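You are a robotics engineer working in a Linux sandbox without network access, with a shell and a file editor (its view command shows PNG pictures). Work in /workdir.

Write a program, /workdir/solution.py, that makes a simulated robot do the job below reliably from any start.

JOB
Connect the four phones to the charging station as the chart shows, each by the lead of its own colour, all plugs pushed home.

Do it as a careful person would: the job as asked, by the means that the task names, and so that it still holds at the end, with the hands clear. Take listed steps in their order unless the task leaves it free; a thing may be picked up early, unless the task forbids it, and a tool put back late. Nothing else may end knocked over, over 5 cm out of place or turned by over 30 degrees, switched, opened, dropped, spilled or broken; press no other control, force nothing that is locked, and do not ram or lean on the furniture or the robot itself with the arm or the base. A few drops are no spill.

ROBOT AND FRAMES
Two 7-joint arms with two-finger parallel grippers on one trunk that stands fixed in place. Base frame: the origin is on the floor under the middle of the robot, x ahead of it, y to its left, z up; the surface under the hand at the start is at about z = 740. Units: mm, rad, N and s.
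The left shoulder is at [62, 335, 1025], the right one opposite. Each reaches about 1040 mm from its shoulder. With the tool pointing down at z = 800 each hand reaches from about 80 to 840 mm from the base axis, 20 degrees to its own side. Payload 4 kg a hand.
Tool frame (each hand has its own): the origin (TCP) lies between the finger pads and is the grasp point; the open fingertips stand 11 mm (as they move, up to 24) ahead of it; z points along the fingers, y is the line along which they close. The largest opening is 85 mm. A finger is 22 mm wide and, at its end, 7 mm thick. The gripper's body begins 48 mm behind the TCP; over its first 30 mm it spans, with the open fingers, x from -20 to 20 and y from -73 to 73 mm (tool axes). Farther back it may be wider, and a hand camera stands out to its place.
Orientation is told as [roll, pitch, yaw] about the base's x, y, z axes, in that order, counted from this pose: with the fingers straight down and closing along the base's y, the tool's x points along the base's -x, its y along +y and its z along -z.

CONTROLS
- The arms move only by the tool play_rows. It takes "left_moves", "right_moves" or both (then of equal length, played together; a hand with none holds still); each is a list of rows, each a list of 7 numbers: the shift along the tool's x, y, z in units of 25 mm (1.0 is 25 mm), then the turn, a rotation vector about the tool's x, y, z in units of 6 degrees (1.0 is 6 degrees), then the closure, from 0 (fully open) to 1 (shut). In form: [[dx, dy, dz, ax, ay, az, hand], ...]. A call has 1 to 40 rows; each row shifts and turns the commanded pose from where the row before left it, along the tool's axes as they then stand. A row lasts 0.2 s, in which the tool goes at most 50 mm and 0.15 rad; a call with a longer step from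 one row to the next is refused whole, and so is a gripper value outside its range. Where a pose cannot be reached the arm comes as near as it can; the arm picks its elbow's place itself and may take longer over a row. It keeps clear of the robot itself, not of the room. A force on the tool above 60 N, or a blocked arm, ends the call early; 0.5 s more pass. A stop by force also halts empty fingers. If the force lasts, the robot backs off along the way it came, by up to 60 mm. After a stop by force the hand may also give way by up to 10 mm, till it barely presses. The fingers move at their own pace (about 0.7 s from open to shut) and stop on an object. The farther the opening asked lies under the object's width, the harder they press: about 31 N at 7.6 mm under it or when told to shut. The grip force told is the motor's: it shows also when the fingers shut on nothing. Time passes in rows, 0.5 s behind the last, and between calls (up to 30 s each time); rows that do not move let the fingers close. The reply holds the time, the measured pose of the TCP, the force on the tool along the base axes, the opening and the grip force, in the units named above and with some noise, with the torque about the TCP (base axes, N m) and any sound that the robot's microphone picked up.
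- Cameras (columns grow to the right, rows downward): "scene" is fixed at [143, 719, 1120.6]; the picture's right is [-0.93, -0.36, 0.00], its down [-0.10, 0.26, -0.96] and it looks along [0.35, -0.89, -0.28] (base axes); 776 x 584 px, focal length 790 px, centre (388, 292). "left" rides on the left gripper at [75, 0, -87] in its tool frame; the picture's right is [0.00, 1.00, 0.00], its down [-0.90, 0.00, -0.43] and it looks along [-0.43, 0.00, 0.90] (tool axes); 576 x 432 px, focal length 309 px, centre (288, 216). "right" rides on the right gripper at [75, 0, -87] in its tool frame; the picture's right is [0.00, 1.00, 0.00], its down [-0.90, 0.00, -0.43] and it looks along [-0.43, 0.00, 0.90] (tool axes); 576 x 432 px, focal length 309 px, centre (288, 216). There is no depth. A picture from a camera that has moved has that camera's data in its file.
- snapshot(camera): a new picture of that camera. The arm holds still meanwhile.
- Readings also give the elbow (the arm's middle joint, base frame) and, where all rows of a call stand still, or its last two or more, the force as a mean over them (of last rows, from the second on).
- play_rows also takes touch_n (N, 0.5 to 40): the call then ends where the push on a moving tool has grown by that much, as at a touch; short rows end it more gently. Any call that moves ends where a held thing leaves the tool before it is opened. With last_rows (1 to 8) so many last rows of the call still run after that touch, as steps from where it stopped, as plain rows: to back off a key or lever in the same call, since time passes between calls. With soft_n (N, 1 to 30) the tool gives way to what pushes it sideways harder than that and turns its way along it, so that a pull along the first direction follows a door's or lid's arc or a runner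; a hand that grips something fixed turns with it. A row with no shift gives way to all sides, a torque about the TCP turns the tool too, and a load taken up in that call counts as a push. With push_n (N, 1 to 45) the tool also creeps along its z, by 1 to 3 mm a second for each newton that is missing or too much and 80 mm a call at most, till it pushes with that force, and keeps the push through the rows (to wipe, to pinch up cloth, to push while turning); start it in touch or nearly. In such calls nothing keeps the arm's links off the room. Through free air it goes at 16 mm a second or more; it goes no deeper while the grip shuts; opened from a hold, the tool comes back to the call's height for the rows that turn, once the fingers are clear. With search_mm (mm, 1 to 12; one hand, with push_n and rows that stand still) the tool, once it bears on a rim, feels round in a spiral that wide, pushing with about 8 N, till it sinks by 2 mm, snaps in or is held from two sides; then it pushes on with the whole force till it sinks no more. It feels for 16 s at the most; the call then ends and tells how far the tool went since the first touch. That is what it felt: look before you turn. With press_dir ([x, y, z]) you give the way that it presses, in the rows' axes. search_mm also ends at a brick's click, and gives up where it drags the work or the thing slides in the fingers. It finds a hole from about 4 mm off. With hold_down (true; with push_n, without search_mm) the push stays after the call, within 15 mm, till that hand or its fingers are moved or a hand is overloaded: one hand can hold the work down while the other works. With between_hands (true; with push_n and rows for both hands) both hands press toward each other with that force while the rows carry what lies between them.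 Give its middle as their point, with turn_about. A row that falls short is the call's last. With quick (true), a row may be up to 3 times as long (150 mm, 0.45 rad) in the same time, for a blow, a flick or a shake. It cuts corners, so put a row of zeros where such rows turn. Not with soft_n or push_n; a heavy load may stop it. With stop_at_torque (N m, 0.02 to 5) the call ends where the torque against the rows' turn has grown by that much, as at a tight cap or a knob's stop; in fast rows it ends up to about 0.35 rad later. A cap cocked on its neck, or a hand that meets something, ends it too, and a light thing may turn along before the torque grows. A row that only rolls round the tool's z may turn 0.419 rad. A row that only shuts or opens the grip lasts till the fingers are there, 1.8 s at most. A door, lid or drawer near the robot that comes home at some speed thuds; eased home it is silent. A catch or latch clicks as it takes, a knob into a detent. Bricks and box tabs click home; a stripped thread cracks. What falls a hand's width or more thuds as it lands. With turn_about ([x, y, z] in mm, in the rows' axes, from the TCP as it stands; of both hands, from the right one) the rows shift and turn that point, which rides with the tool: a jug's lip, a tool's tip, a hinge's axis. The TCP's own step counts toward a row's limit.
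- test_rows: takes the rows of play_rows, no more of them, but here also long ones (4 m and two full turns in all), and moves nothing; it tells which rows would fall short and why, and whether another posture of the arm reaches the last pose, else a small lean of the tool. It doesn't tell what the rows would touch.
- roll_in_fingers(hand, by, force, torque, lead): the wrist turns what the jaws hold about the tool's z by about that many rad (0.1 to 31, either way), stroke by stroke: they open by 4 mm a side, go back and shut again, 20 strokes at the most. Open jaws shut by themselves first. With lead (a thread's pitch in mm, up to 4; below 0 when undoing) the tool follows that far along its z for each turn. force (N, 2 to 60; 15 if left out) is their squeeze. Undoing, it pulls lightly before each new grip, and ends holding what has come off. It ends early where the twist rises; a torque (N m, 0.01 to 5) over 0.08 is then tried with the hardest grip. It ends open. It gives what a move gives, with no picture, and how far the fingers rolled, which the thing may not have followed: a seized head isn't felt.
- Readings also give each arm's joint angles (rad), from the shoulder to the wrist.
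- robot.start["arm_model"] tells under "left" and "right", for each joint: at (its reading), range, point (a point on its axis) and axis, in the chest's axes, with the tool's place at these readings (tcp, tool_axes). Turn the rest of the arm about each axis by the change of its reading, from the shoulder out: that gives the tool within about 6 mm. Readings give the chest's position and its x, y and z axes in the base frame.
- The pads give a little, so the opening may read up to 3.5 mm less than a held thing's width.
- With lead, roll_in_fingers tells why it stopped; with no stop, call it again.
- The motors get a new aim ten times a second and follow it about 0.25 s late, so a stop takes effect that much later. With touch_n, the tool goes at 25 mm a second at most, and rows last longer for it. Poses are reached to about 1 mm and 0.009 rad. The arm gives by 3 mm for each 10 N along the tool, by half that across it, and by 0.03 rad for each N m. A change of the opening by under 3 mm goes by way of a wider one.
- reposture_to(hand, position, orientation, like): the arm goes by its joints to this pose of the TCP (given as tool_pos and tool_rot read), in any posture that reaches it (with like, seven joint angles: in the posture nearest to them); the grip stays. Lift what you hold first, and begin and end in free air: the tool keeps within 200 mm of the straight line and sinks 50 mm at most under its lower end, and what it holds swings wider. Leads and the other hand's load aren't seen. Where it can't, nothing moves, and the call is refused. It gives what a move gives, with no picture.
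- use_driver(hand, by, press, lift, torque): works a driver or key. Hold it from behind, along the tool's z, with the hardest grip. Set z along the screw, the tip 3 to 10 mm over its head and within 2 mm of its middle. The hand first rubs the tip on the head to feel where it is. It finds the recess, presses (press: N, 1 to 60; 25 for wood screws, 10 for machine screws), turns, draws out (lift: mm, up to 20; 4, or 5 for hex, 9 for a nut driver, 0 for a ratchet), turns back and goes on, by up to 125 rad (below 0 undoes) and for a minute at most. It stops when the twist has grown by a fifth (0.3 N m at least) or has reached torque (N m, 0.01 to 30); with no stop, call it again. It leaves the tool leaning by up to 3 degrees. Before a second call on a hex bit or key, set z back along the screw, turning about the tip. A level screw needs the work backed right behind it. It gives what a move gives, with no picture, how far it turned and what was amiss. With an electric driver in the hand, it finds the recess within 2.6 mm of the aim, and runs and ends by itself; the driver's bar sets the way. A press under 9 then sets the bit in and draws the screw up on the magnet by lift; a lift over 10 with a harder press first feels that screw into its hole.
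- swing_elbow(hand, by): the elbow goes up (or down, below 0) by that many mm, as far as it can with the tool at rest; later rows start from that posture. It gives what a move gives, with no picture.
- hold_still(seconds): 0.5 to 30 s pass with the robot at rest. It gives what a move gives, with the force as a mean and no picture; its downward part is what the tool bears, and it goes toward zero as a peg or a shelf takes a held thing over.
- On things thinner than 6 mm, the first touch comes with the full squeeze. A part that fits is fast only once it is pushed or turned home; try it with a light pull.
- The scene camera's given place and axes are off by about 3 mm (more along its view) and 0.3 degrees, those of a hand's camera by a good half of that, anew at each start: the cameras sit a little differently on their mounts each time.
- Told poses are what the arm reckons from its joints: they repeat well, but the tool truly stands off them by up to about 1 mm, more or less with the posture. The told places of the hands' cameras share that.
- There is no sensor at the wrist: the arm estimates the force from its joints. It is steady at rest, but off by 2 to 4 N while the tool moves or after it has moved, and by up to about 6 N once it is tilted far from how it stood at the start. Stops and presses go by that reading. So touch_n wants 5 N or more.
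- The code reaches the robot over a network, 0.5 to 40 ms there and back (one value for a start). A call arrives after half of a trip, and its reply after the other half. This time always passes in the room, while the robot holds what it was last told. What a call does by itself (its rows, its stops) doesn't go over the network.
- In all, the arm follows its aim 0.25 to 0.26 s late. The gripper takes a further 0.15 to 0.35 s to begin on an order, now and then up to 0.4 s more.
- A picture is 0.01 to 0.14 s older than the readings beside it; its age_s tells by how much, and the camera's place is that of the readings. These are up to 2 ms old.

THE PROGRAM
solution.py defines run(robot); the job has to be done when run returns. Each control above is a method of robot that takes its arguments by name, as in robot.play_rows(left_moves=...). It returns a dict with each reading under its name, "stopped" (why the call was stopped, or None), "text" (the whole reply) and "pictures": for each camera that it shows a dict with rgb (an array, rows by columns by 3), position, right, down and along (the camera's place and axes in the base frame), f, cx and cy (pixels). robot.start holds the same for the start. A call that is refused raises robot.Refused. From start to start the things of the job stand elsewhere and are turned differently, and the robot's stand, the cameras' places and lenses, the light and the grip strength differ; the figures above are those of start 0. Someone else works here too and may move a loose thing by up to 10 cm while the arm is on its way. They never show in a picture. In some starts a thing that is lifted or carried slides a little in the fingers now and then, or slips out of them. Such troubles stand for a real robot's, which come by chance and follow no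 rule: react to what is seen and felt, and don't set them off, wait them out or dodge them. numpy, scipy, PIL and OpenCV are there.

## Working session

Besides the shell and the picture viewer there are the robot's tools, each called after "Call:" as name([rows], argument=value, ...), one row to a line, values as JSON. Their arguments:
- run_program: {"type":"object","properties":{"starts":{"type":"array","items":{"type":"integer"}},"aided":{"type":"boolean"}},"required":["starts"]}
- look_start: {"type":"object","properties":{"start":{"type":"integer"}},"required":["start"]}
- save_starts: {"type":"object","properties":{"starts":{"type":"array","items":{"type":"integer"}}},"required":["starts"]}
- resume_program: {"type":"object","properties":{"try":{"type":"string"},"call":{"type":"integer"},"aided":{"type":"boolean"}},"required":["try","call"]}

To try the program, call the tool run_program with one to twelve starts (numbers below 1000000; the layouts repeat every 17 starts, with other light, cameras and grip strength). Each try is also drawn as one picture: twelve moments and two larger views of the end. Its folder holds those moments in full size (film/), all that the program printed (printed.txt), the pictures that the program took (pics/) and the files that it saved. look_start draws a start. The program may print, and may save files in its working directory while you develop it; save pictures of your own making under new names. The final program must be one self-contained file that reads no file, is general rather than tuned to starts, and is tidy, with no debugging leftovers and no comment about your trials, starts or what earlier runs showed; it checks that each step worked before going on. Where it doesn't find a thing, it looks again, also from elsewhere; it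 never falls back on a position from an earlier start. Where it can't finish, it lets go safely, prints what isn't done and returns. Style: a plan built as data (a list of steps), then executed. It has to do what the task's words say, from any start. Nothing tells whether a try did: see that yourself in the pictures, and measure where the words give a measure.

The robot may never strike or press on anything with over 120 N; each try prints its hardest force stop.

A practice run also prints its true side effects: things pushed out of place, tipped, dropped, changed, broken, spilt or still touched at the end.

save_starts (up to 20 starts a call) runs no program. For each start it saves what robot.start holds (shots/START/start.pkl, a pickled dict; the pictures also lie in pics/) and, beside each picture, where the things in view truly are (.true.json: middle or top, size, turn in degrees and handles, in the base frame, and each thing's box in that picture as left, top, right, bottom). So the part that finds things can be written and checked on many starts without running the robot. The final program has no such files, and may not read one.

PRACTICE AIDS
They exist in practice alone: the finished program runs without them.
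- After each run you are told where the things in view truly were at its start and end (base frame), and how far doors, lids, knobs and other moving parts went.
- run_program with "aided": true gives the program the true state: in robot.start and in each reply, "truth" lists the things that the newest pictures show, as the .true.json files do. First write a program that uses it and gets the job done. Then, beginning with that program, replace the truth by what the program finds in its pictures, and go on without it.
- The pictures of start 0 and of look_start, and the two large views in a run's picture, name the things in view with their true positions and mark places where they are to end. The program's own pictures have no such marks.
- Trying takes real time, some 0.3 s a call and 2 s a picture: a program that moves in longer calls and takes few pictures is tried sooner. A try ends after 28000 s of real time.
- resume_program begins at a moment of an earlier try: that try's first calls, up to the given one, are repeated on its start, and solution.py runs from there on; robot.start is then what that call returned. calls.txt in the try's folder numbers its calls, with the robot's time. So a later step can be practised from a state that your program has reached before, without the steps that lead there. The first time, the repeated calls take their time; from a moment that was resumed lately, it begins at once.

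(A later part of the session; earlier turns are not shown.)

```bash
cd /workdir && sed -n 1168,1207p solution.py && python3 - <<'E'
import glob, cv2, numpy as np
rows=[]
for s in (61,66):
    fs=sorted(glob.glob(f'runs/030_start{s}/pics/*.png'))[-8:]
    t=[]
    for f in fs:
        im=cv2.imread(f)[25:115,228:348]
        im=cv2.resize(im,None,fx=3.5,fy=3.5,interpolation=cv2.INTER_CUBIC)
        cv2.putText(im,f'{s} '+f.split('/')[-1],(4,16),0,0.55,(255,0,255),1)
        t.append(im)
    rows+= [np.hstack(t[:4]),np.hstack(t[4:])]
cv2.imwrite('/tmp/close.png',np.vstack(rows))
E
```

```text
MOST_SKEW = 0.035


def body_ends(view, plug):
    """Where the top of the plug's body is seen to begin and end, counted from its centre."""
    shape, along = plug.shape, span(24, 0.2)
    lines = grid(along, [2.2 - shape.width / 2, shape.width / 2 - 2.2], [shape.height / 2])[:, :, 0]
    shown = view.sample(view.strength_of(plug.colour), plug.centre + lines @ turn(plug.yaw).T)
    rise = ndimage.gaussian_filter1d(shown.mean(axis=1), 2, order=1)
    rear = np.argmax(rise * (np.abs(along + shape.body / 2 + 3) < 8))
    front = np.argmax(-rise * (np.abs(along - shape.body / 2) < 8))
    return along[[rear, front]]


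def middle_line(view, plug):
    """How far to the side of its place the plug's body is seen, and how far askew."""
    along, across = span(8, 1), span(plug.shape.width / 2 + 5, 0.25)
    top = plug.centre + grid(along, across, [plug.shape.height / 2])[:, :, 0]
    shown = np.clip(view.sample(view.strength_of(plug.colour), top), 0.2, 0.5) - 0.199
    skew, aside = np.polyfit(along, shown @ across / shown.sum(axis=1), 1)
    return aside, skew


def gap_before(view, plug):
    """How far a plug's body stands off its socket, in a view from straight above that."""
    shape, along = plug.shape, plug.shape.body / 2 + span(7, 0.2) - 1
    beside = np.outer([-1, 1], shape.width / 2 + np.array([4.5, 6, 7.5])).ravel()
    in_phone = plug.kind == "slim"
    image, top = (view.strength_of(plug.colour), PHONE_TOP) if in_phone else (view.grey, STATION_TOP)
    shown = view.sample(image, level(plug.centre[:2] + grid(along, beside), top))
    face = along[ndimage.gaussian_filter1d(shown.mean(axis=1), 2, order=1).argmax()]
    return face - body_ends(view, plug)[0] - shape.body


def is_home(view, plug):
    """Whether a view from straight above a socket shows the plug squarely and right up against it."""
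    aside, skew = middle_line(view, plug)
    plug = replace(plug, centre=plug.centre + [0, aside, 0])
    return is_seen([view], plug) and abs(skew) < MOST_SKEW and gap_before(view, plug) < WIDEST_GAP[plug.kind]
```

View /tmp/close.png

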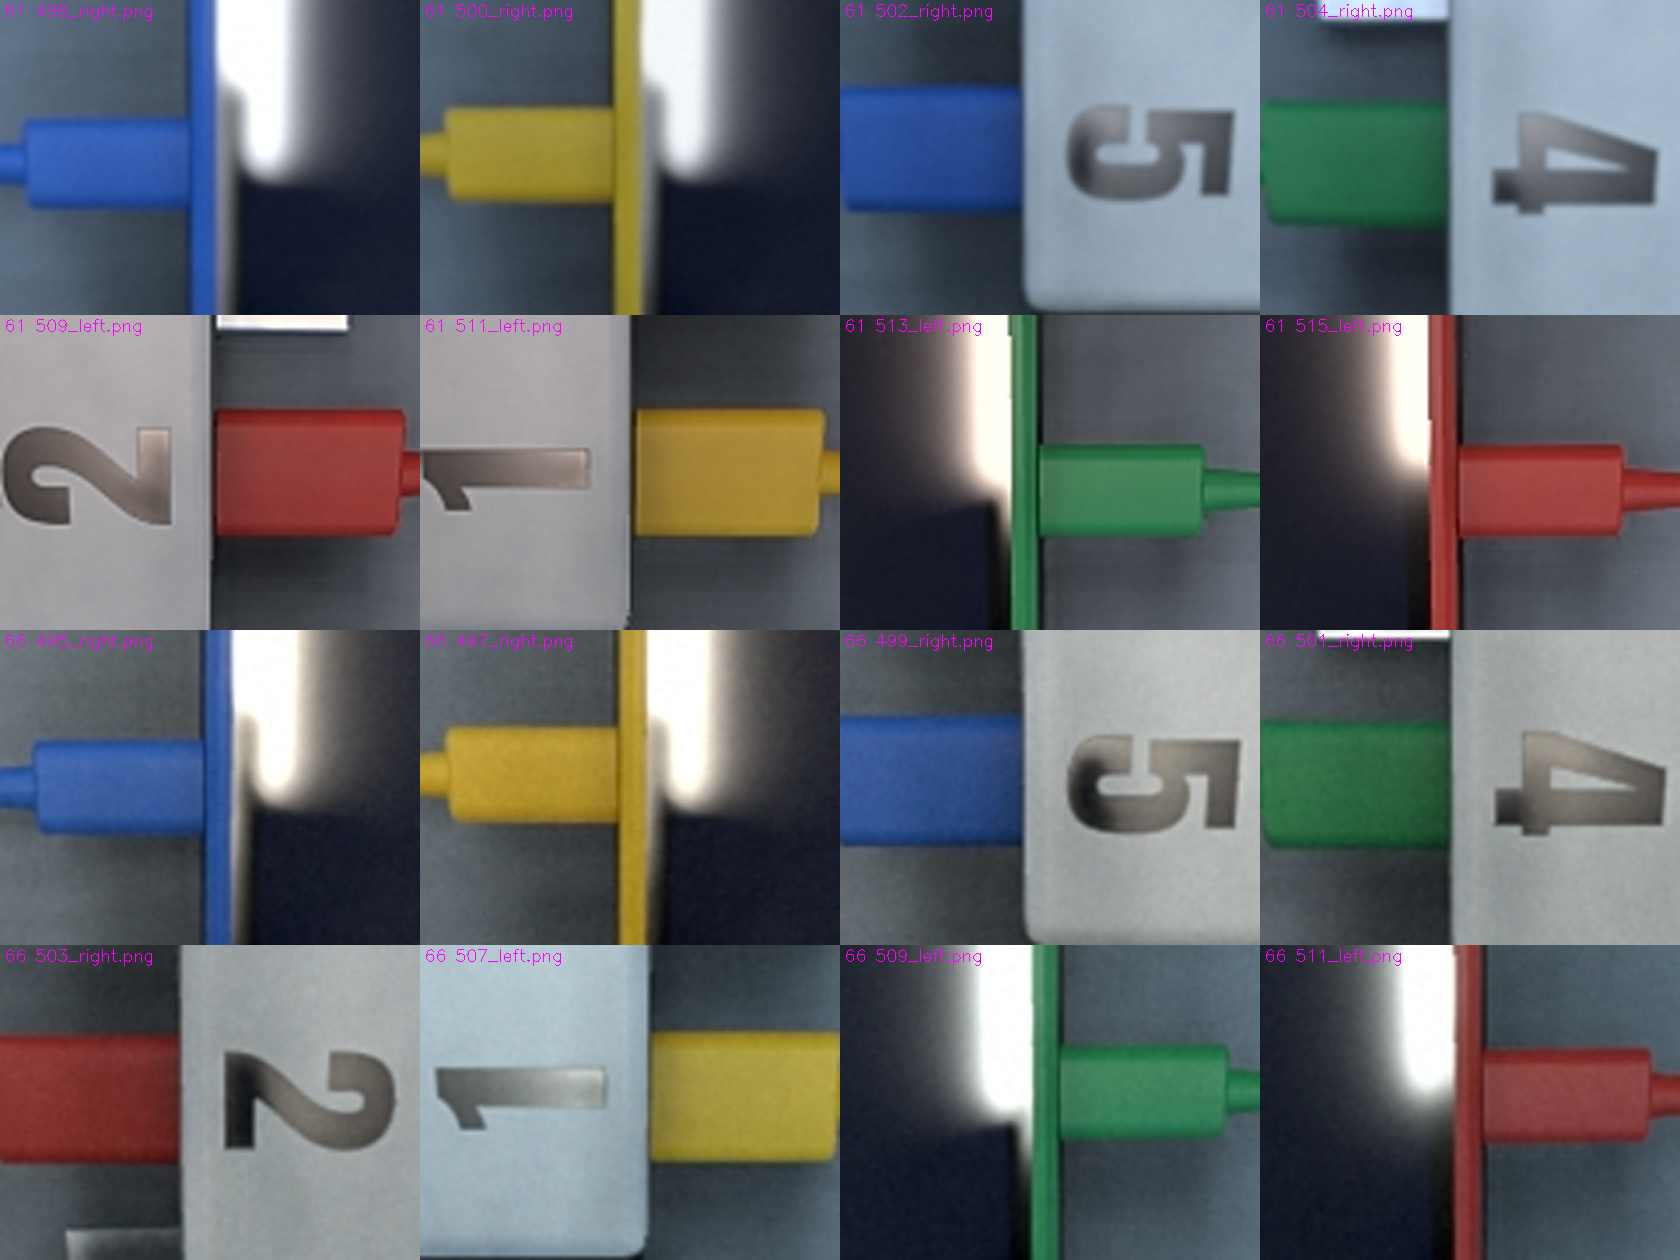

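```bash
cd /workdir && python3 - <<'E'
import glob, cv2, numpy as np
from scipy import ndimage
def peak(a,lo,hi):
    i=lo+np.argmax(a[lo:hi]); return i+0.5*(a[i-1]-a[i+1])/(a[i-1]-2*a[i]+a[i+1])
for d in sorted(glob.glob('runs/029_start*'))+sorted(glob.glob('runs/030_start*')):
    fs=sorted(glob.glob(d+'/pics/*.png'))[-8:][2:6]
    out=[]
    for f,c in zip(fs,'BGRY'):
        im=cv2.imread(f).astype(float)
        if 'right' in f: im=im[:,::-1]
        sat=im.max(2)-im.min(2)
        col=sat[40:105,300:325].mean(1); ys=40+np.where(col>(col.max()+col.min())/2)[0]
        a,b=ys.min(),ys.max()
        prof=np.r_[sat[a+4:a+9],sat[b-8:b-3]].mean(0)
        rear=peak(-ndimage.gaussian_filter1d(prof,1,order=1),325,355)
        g=np.r_[im[a-14:a-6],im[b+6:b+14]].mean((0,2))
        face=peak(-ndimage.gaussian_filter1d(g,1,order=1),275,305)
        out.append(f'{c} {rear-face:5.1f}')
    print(d[-7:], '  '.join(out), 'px (about 0.48 mm each)')
E
cmp solution.py old/final_029.py && cmp solution.py runs/030_start67/solution.py && echo "solution.py is the file that was tried"; grep -n -i "dbg\|open(\|imwrite\|truth\|pickle" solution.py; grep -h -v "^chart\|^done" runs/029_start*/printed.txt runs/030_start*/printed.txt
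```

```text
start51 B  53.7  G  53.4  R  52.8  Y  54.7 px (about 0.48 mm each)
start52 B  55.3  G  54.9  R  54.0  Y  53.5 px (about 0.48 mm each)
start53 B  55.1  G  54.6  R  53.7  Y  53.9 px (about 0.48 mm each)
start54 B  54.3  G  54.4  R  53.6  Y  53.9 px (about 0.48 mm each)
start55 B  54.4  G  55.5  R  54.7  Y  55.1 px (about 0.48 mm each)
start56 B  54.6  G  54.5  R  53.6  Y  53.2 px (about 0.48 mm each)
start57 B  54.5  G  53.4  R  53.3  Y  53.3 px (about 0.48 mm each)
start58 B  57.2  G  54.1  R  54.5  Y  54.5 px (about 0.48 mm each)
start59 B  53.9  G  52.9  R  53.0  Y  53.3 px (about 0.48 mm each)
start60 B  55.4  G  54.7  R  54.7  Y  54.9 px (about 0.48 mm each)
start61 B  53.1  G  52.7  R  54.6  Y  54.5 px (about 0.48 mm each)
start62 B  55.5  G  54.5  R  54.0  Y  54.7 px (about 0.48 mm each)
start63 B  54.8  G  54.2  R  54.1  Y  53.6 px (about 0.48 mm each)
start64 B  55.3  G  53.9  R  53.5  Y  53.6 px (about 0.48 mm each)
start65 B  53.7  G  53.1  R  53.1  Y  53.2 px (about 0.48 mm each)
start66 B  55.3  G  54.4  R  54.0  Y  54.1 px (about 0.48 mm each)
start67 B  53.1  G  52.4  R  52.9  Y  52.8 px (about 0.48 mm each)
solution.py is the file that was tried
the fingers missed the blue cable; looking again
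```

```bash
cd /workdir && python3 - <<'E'
import glob, cv2, numpy as np
rows=[]
for d in ('runs/029_start58','runs/029_start56'):
    fs=sorted(glob.glob(d+'/pics/*.png'))[-8:][2:4]
    t=[]
    for f in fs:
        im=cv2.imread(f)[20:120,200:350]
        im=cv2.resize(im,None,fx=5,fy=5,interpolation=cv2.INTER_CUBIC)
        cv2.putText(im,f[5:],(4,16),0,0.55,(255,0,255),1)
        t.append(im)
    rows.append(np.hstack(t))
cv2.imwrite('/tmp/close58.png',np.vstack(rows))
E
sed -n 1209,1305p solution.py; ls runs/029_start58/film
```

```text
class Grip:
    """A plug between the fingers of an arm."""

    def __init__(self, arm, plug, yaw):
        """Close in on the plug with two looks, take hold of it and check the hold."""
        self.arm, shape = arm, plug.shape
        view = arm.look_down(plug.spot(-9), yaw)
        pose, filled, _ = fit_body([view], plug, [5, 5, 0, 0.2, 0])
        if filled < 0.6:
            raise Trouble(f"{plug} is not where it was")
        plug = replace(plug, centre=pose[:3], yaw=yaw + wrap(pose[3] - yaw))
        space = room_round(plug, view.spots_of_others(plug.colour, plug.centre[2])) + CABLE_RADIUS
        if space < -FINGER_THICKNESS / 2 and not plug.plugged:
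            raise Awkward(f"there is no room for the fingers beside {plug}")
        opening = shape.width + np.clip(space + 2, 4.5, 10)
        arm.travel(fingertips_at(plug.spot(-GRIP_BACK), plug.centre[2] + 36, plug.yaw), opening)
        pose, filled, _ = fit_body([view, arm.look()], plug, [4, 4, 0 if plug.plugged else 6, 0.1, 0])
        if filled < 0.6:
            raise Trouble(f"{plug} has moved")
        if pose[2] < shape.height / 2 + 3:
            pose[2] = shape.height / 2
        self.plug = plug = replace(plug, centre=pose[:3], yaw=pose[3])
        down = fingertips_at(plug.spot(-GRIP_BACK), plug.centre[2] - shape.height / 2 + 0.3, plug.yaw)
        if not (arm.settle(shifted(down, z=12)) and arm.go(down, step=4.0, pressing=True)):
            raise Awkward(f"the fingers did not get down to {plug}")
        arm.grip(0.0)
        self.height = arm.pose[2] - plug.centre[2]
        if not self.firm:
            arm.grip(opening)
            raise Awkward(f"the fingers did not close squarely on {plug}")

    @property
    def firm(self):
        return abs(self.arm.width - self.plug.shape.width) < 0.8

    @property
    def held(self):
        """The plug where the hand now has it."""
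        centre = self.arm.place_of([-GRIP_BACK, 0, self.height])
        return replace(self.plug, centre=centre, yaw=self.arm.pose[3])

    def pose_for(self, plug):
        """The pose of the hand that gives the held plug this place and yaw."""
        return pose_of(plug.centre, plug.yaw, point=[-GRIP_BACK, 0, self.height])

    def carry(self, pose):
        arrived = self.arm.go(raised(self.arm.aim), raised(pose), pose, step=18.0)
        if self.arm.width < self.plug.shape.height - 2:
            raise Trouble(f"{self.plug} slipped out of the fingers")
        return arrived

    def release(self):
        self.arm.grip(self.plug.shape.width + 8)
        self.arm.go(shifted(self.arm.aim, x=-3, z=45), step=15.0)

    def set_down(self, spot):
        down = shifted(self.pose_for(lying(self.plug.colour, self.plug.kind, spot)), z=0.5)
        if self.carry(shifted(down, z=12)):
            self.arm.go(down, step=5.0, pressing=True)
        self.release()

    def press(self, goal):
        """Push the plug forward to its goal, working it in if it sticks; True once it is in."""
        arm, shape, pose = self.arm, goal.shape, self.pose_for(goal)
        for beyond, (sideways, upward) in zip((1.5, 4, 5, 5, 5), PROBES):
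            arm.go(shifted(pose, shape.metal + beyond, sideways / 2, upward / 2), step=2.0, pressing=True)
            snapped, depth = "snap" in str(arm.reading.get("heard")), arm.pose[0] - pose[0] + shape.metal
            if snapped or depth < 1.5:
                break
        arm.go(shifted(arm.aim, x=arm.pose[0] - arm.aim[0] + 0.5), step=4.0, pressing=True)
        if snapped or depth < 1.5:
            return snapped
        rear = self.held.centre[0] + body_ends(arm.look(), self.held)[0]
        return rear > goal.tail[0] - (shape.metal + shape.height) / 2

    def insert(self, socket):
        """Line the plug up with the socket by sight and push it home, feeling round if it misses."""
        arm, plug, shape = self.arm, self.plug, self.plug.shape
        stand_off = shape.metal + 14
        before = shifted(self.pose_for(seated(plug.colour, plug.kind, socket)), x=-stand_off)
        way = raised(arm.aim), raised(before), shifted(before, x=stand_off + 10)
        if not (arm.can_go(*way) and self.carry(before)):
            return False
        for sideways, upward in PROBES:
            if not self.firm:
                break
            view = arm.look()
            slid = body_ends(view, self.held)[1] - shape.body / 2
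            seen = find_socket(view, plug.kind, socket)
            farther, aside, _ = np.zeros(3) if seen is None else seen - socket
            goal = seated(plug.colour, plug.kind, socket + [-slid, aside + sideways, upward])
            arm.settle(shifted(self.pose_for(goal), x=farther - shape.metal - 3))
            if self.press(goal):
                return True
            arm.go(shifted(self.pose_for(goal), x=-stand_off), step=5.0)
        return False

00_0s.png
01_32s.png
02_74s.png
03_99s.png
04_139s.png
05_174s.png
06_266s.png
07_330s.png
08_456s.png
09_566s.png
10_743s.png
11_812s.png
```

View /tmp/close58.png

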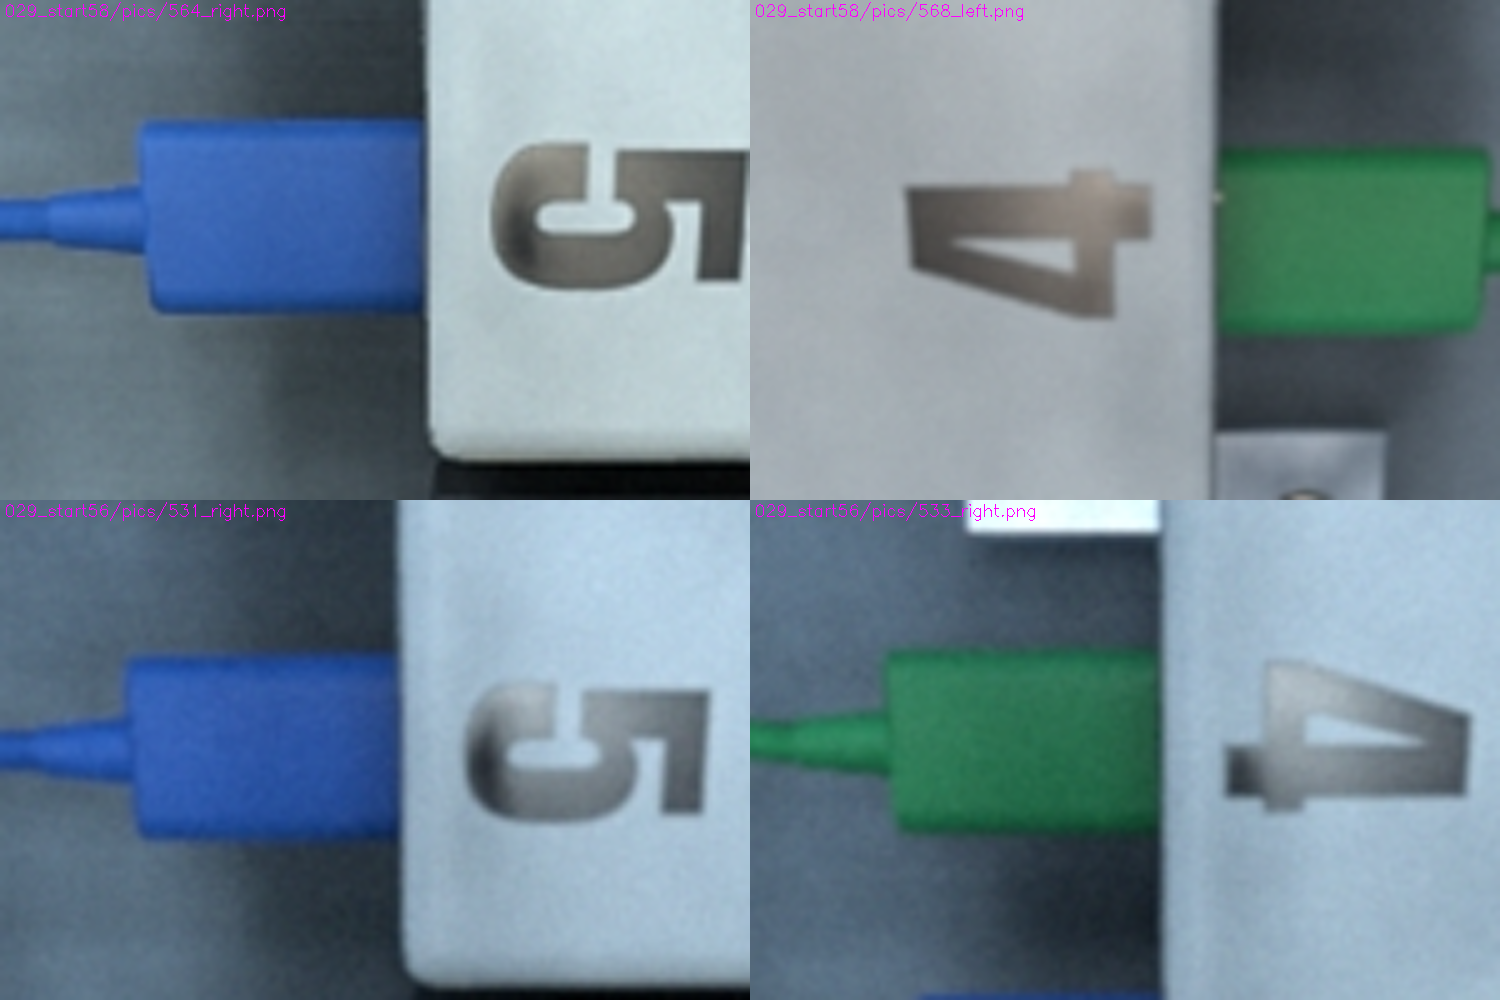

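View /workdir/runs/029_start58/film.png

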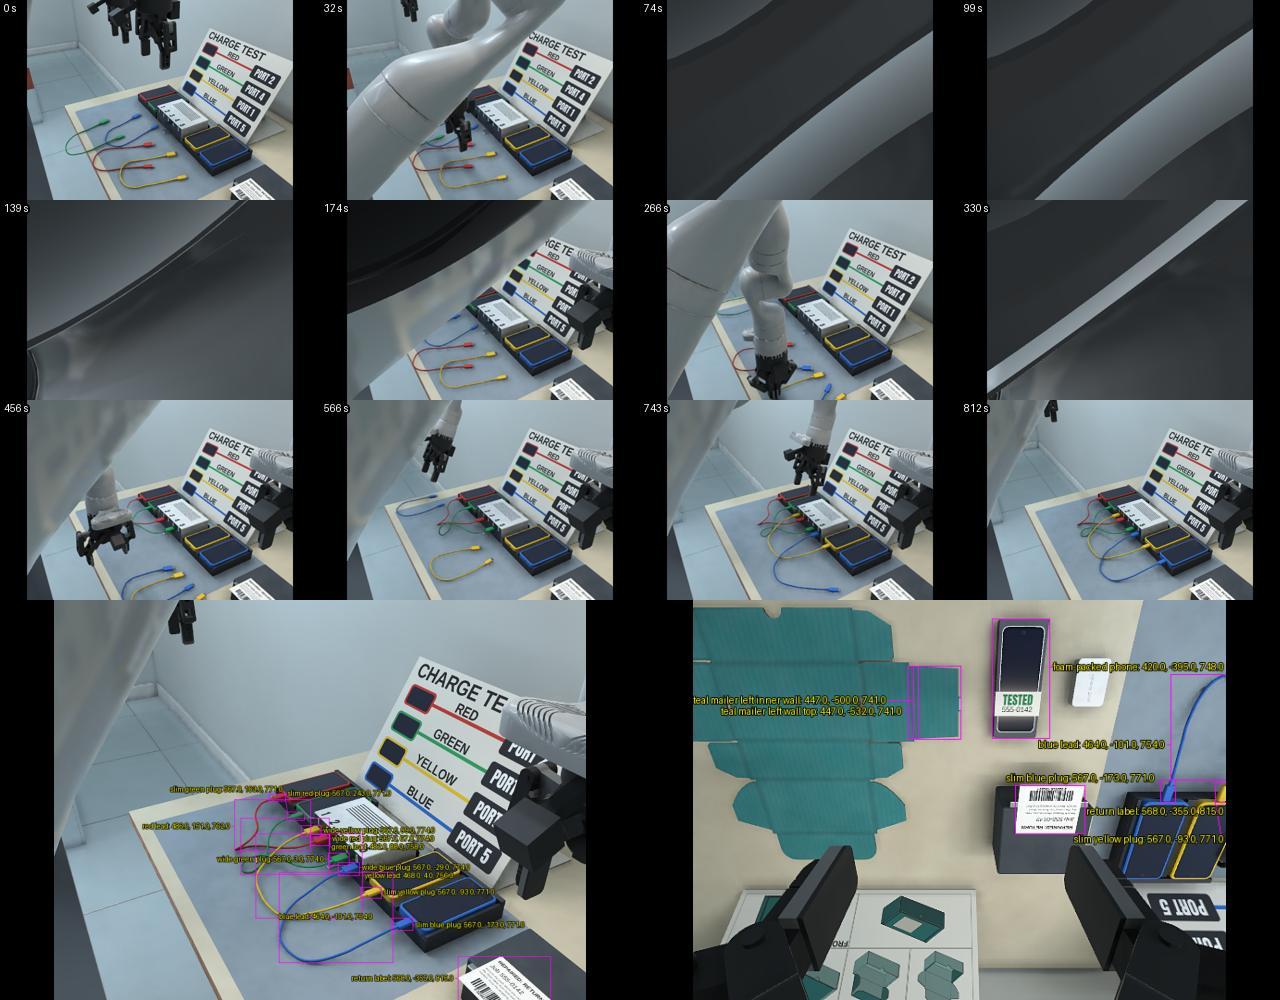

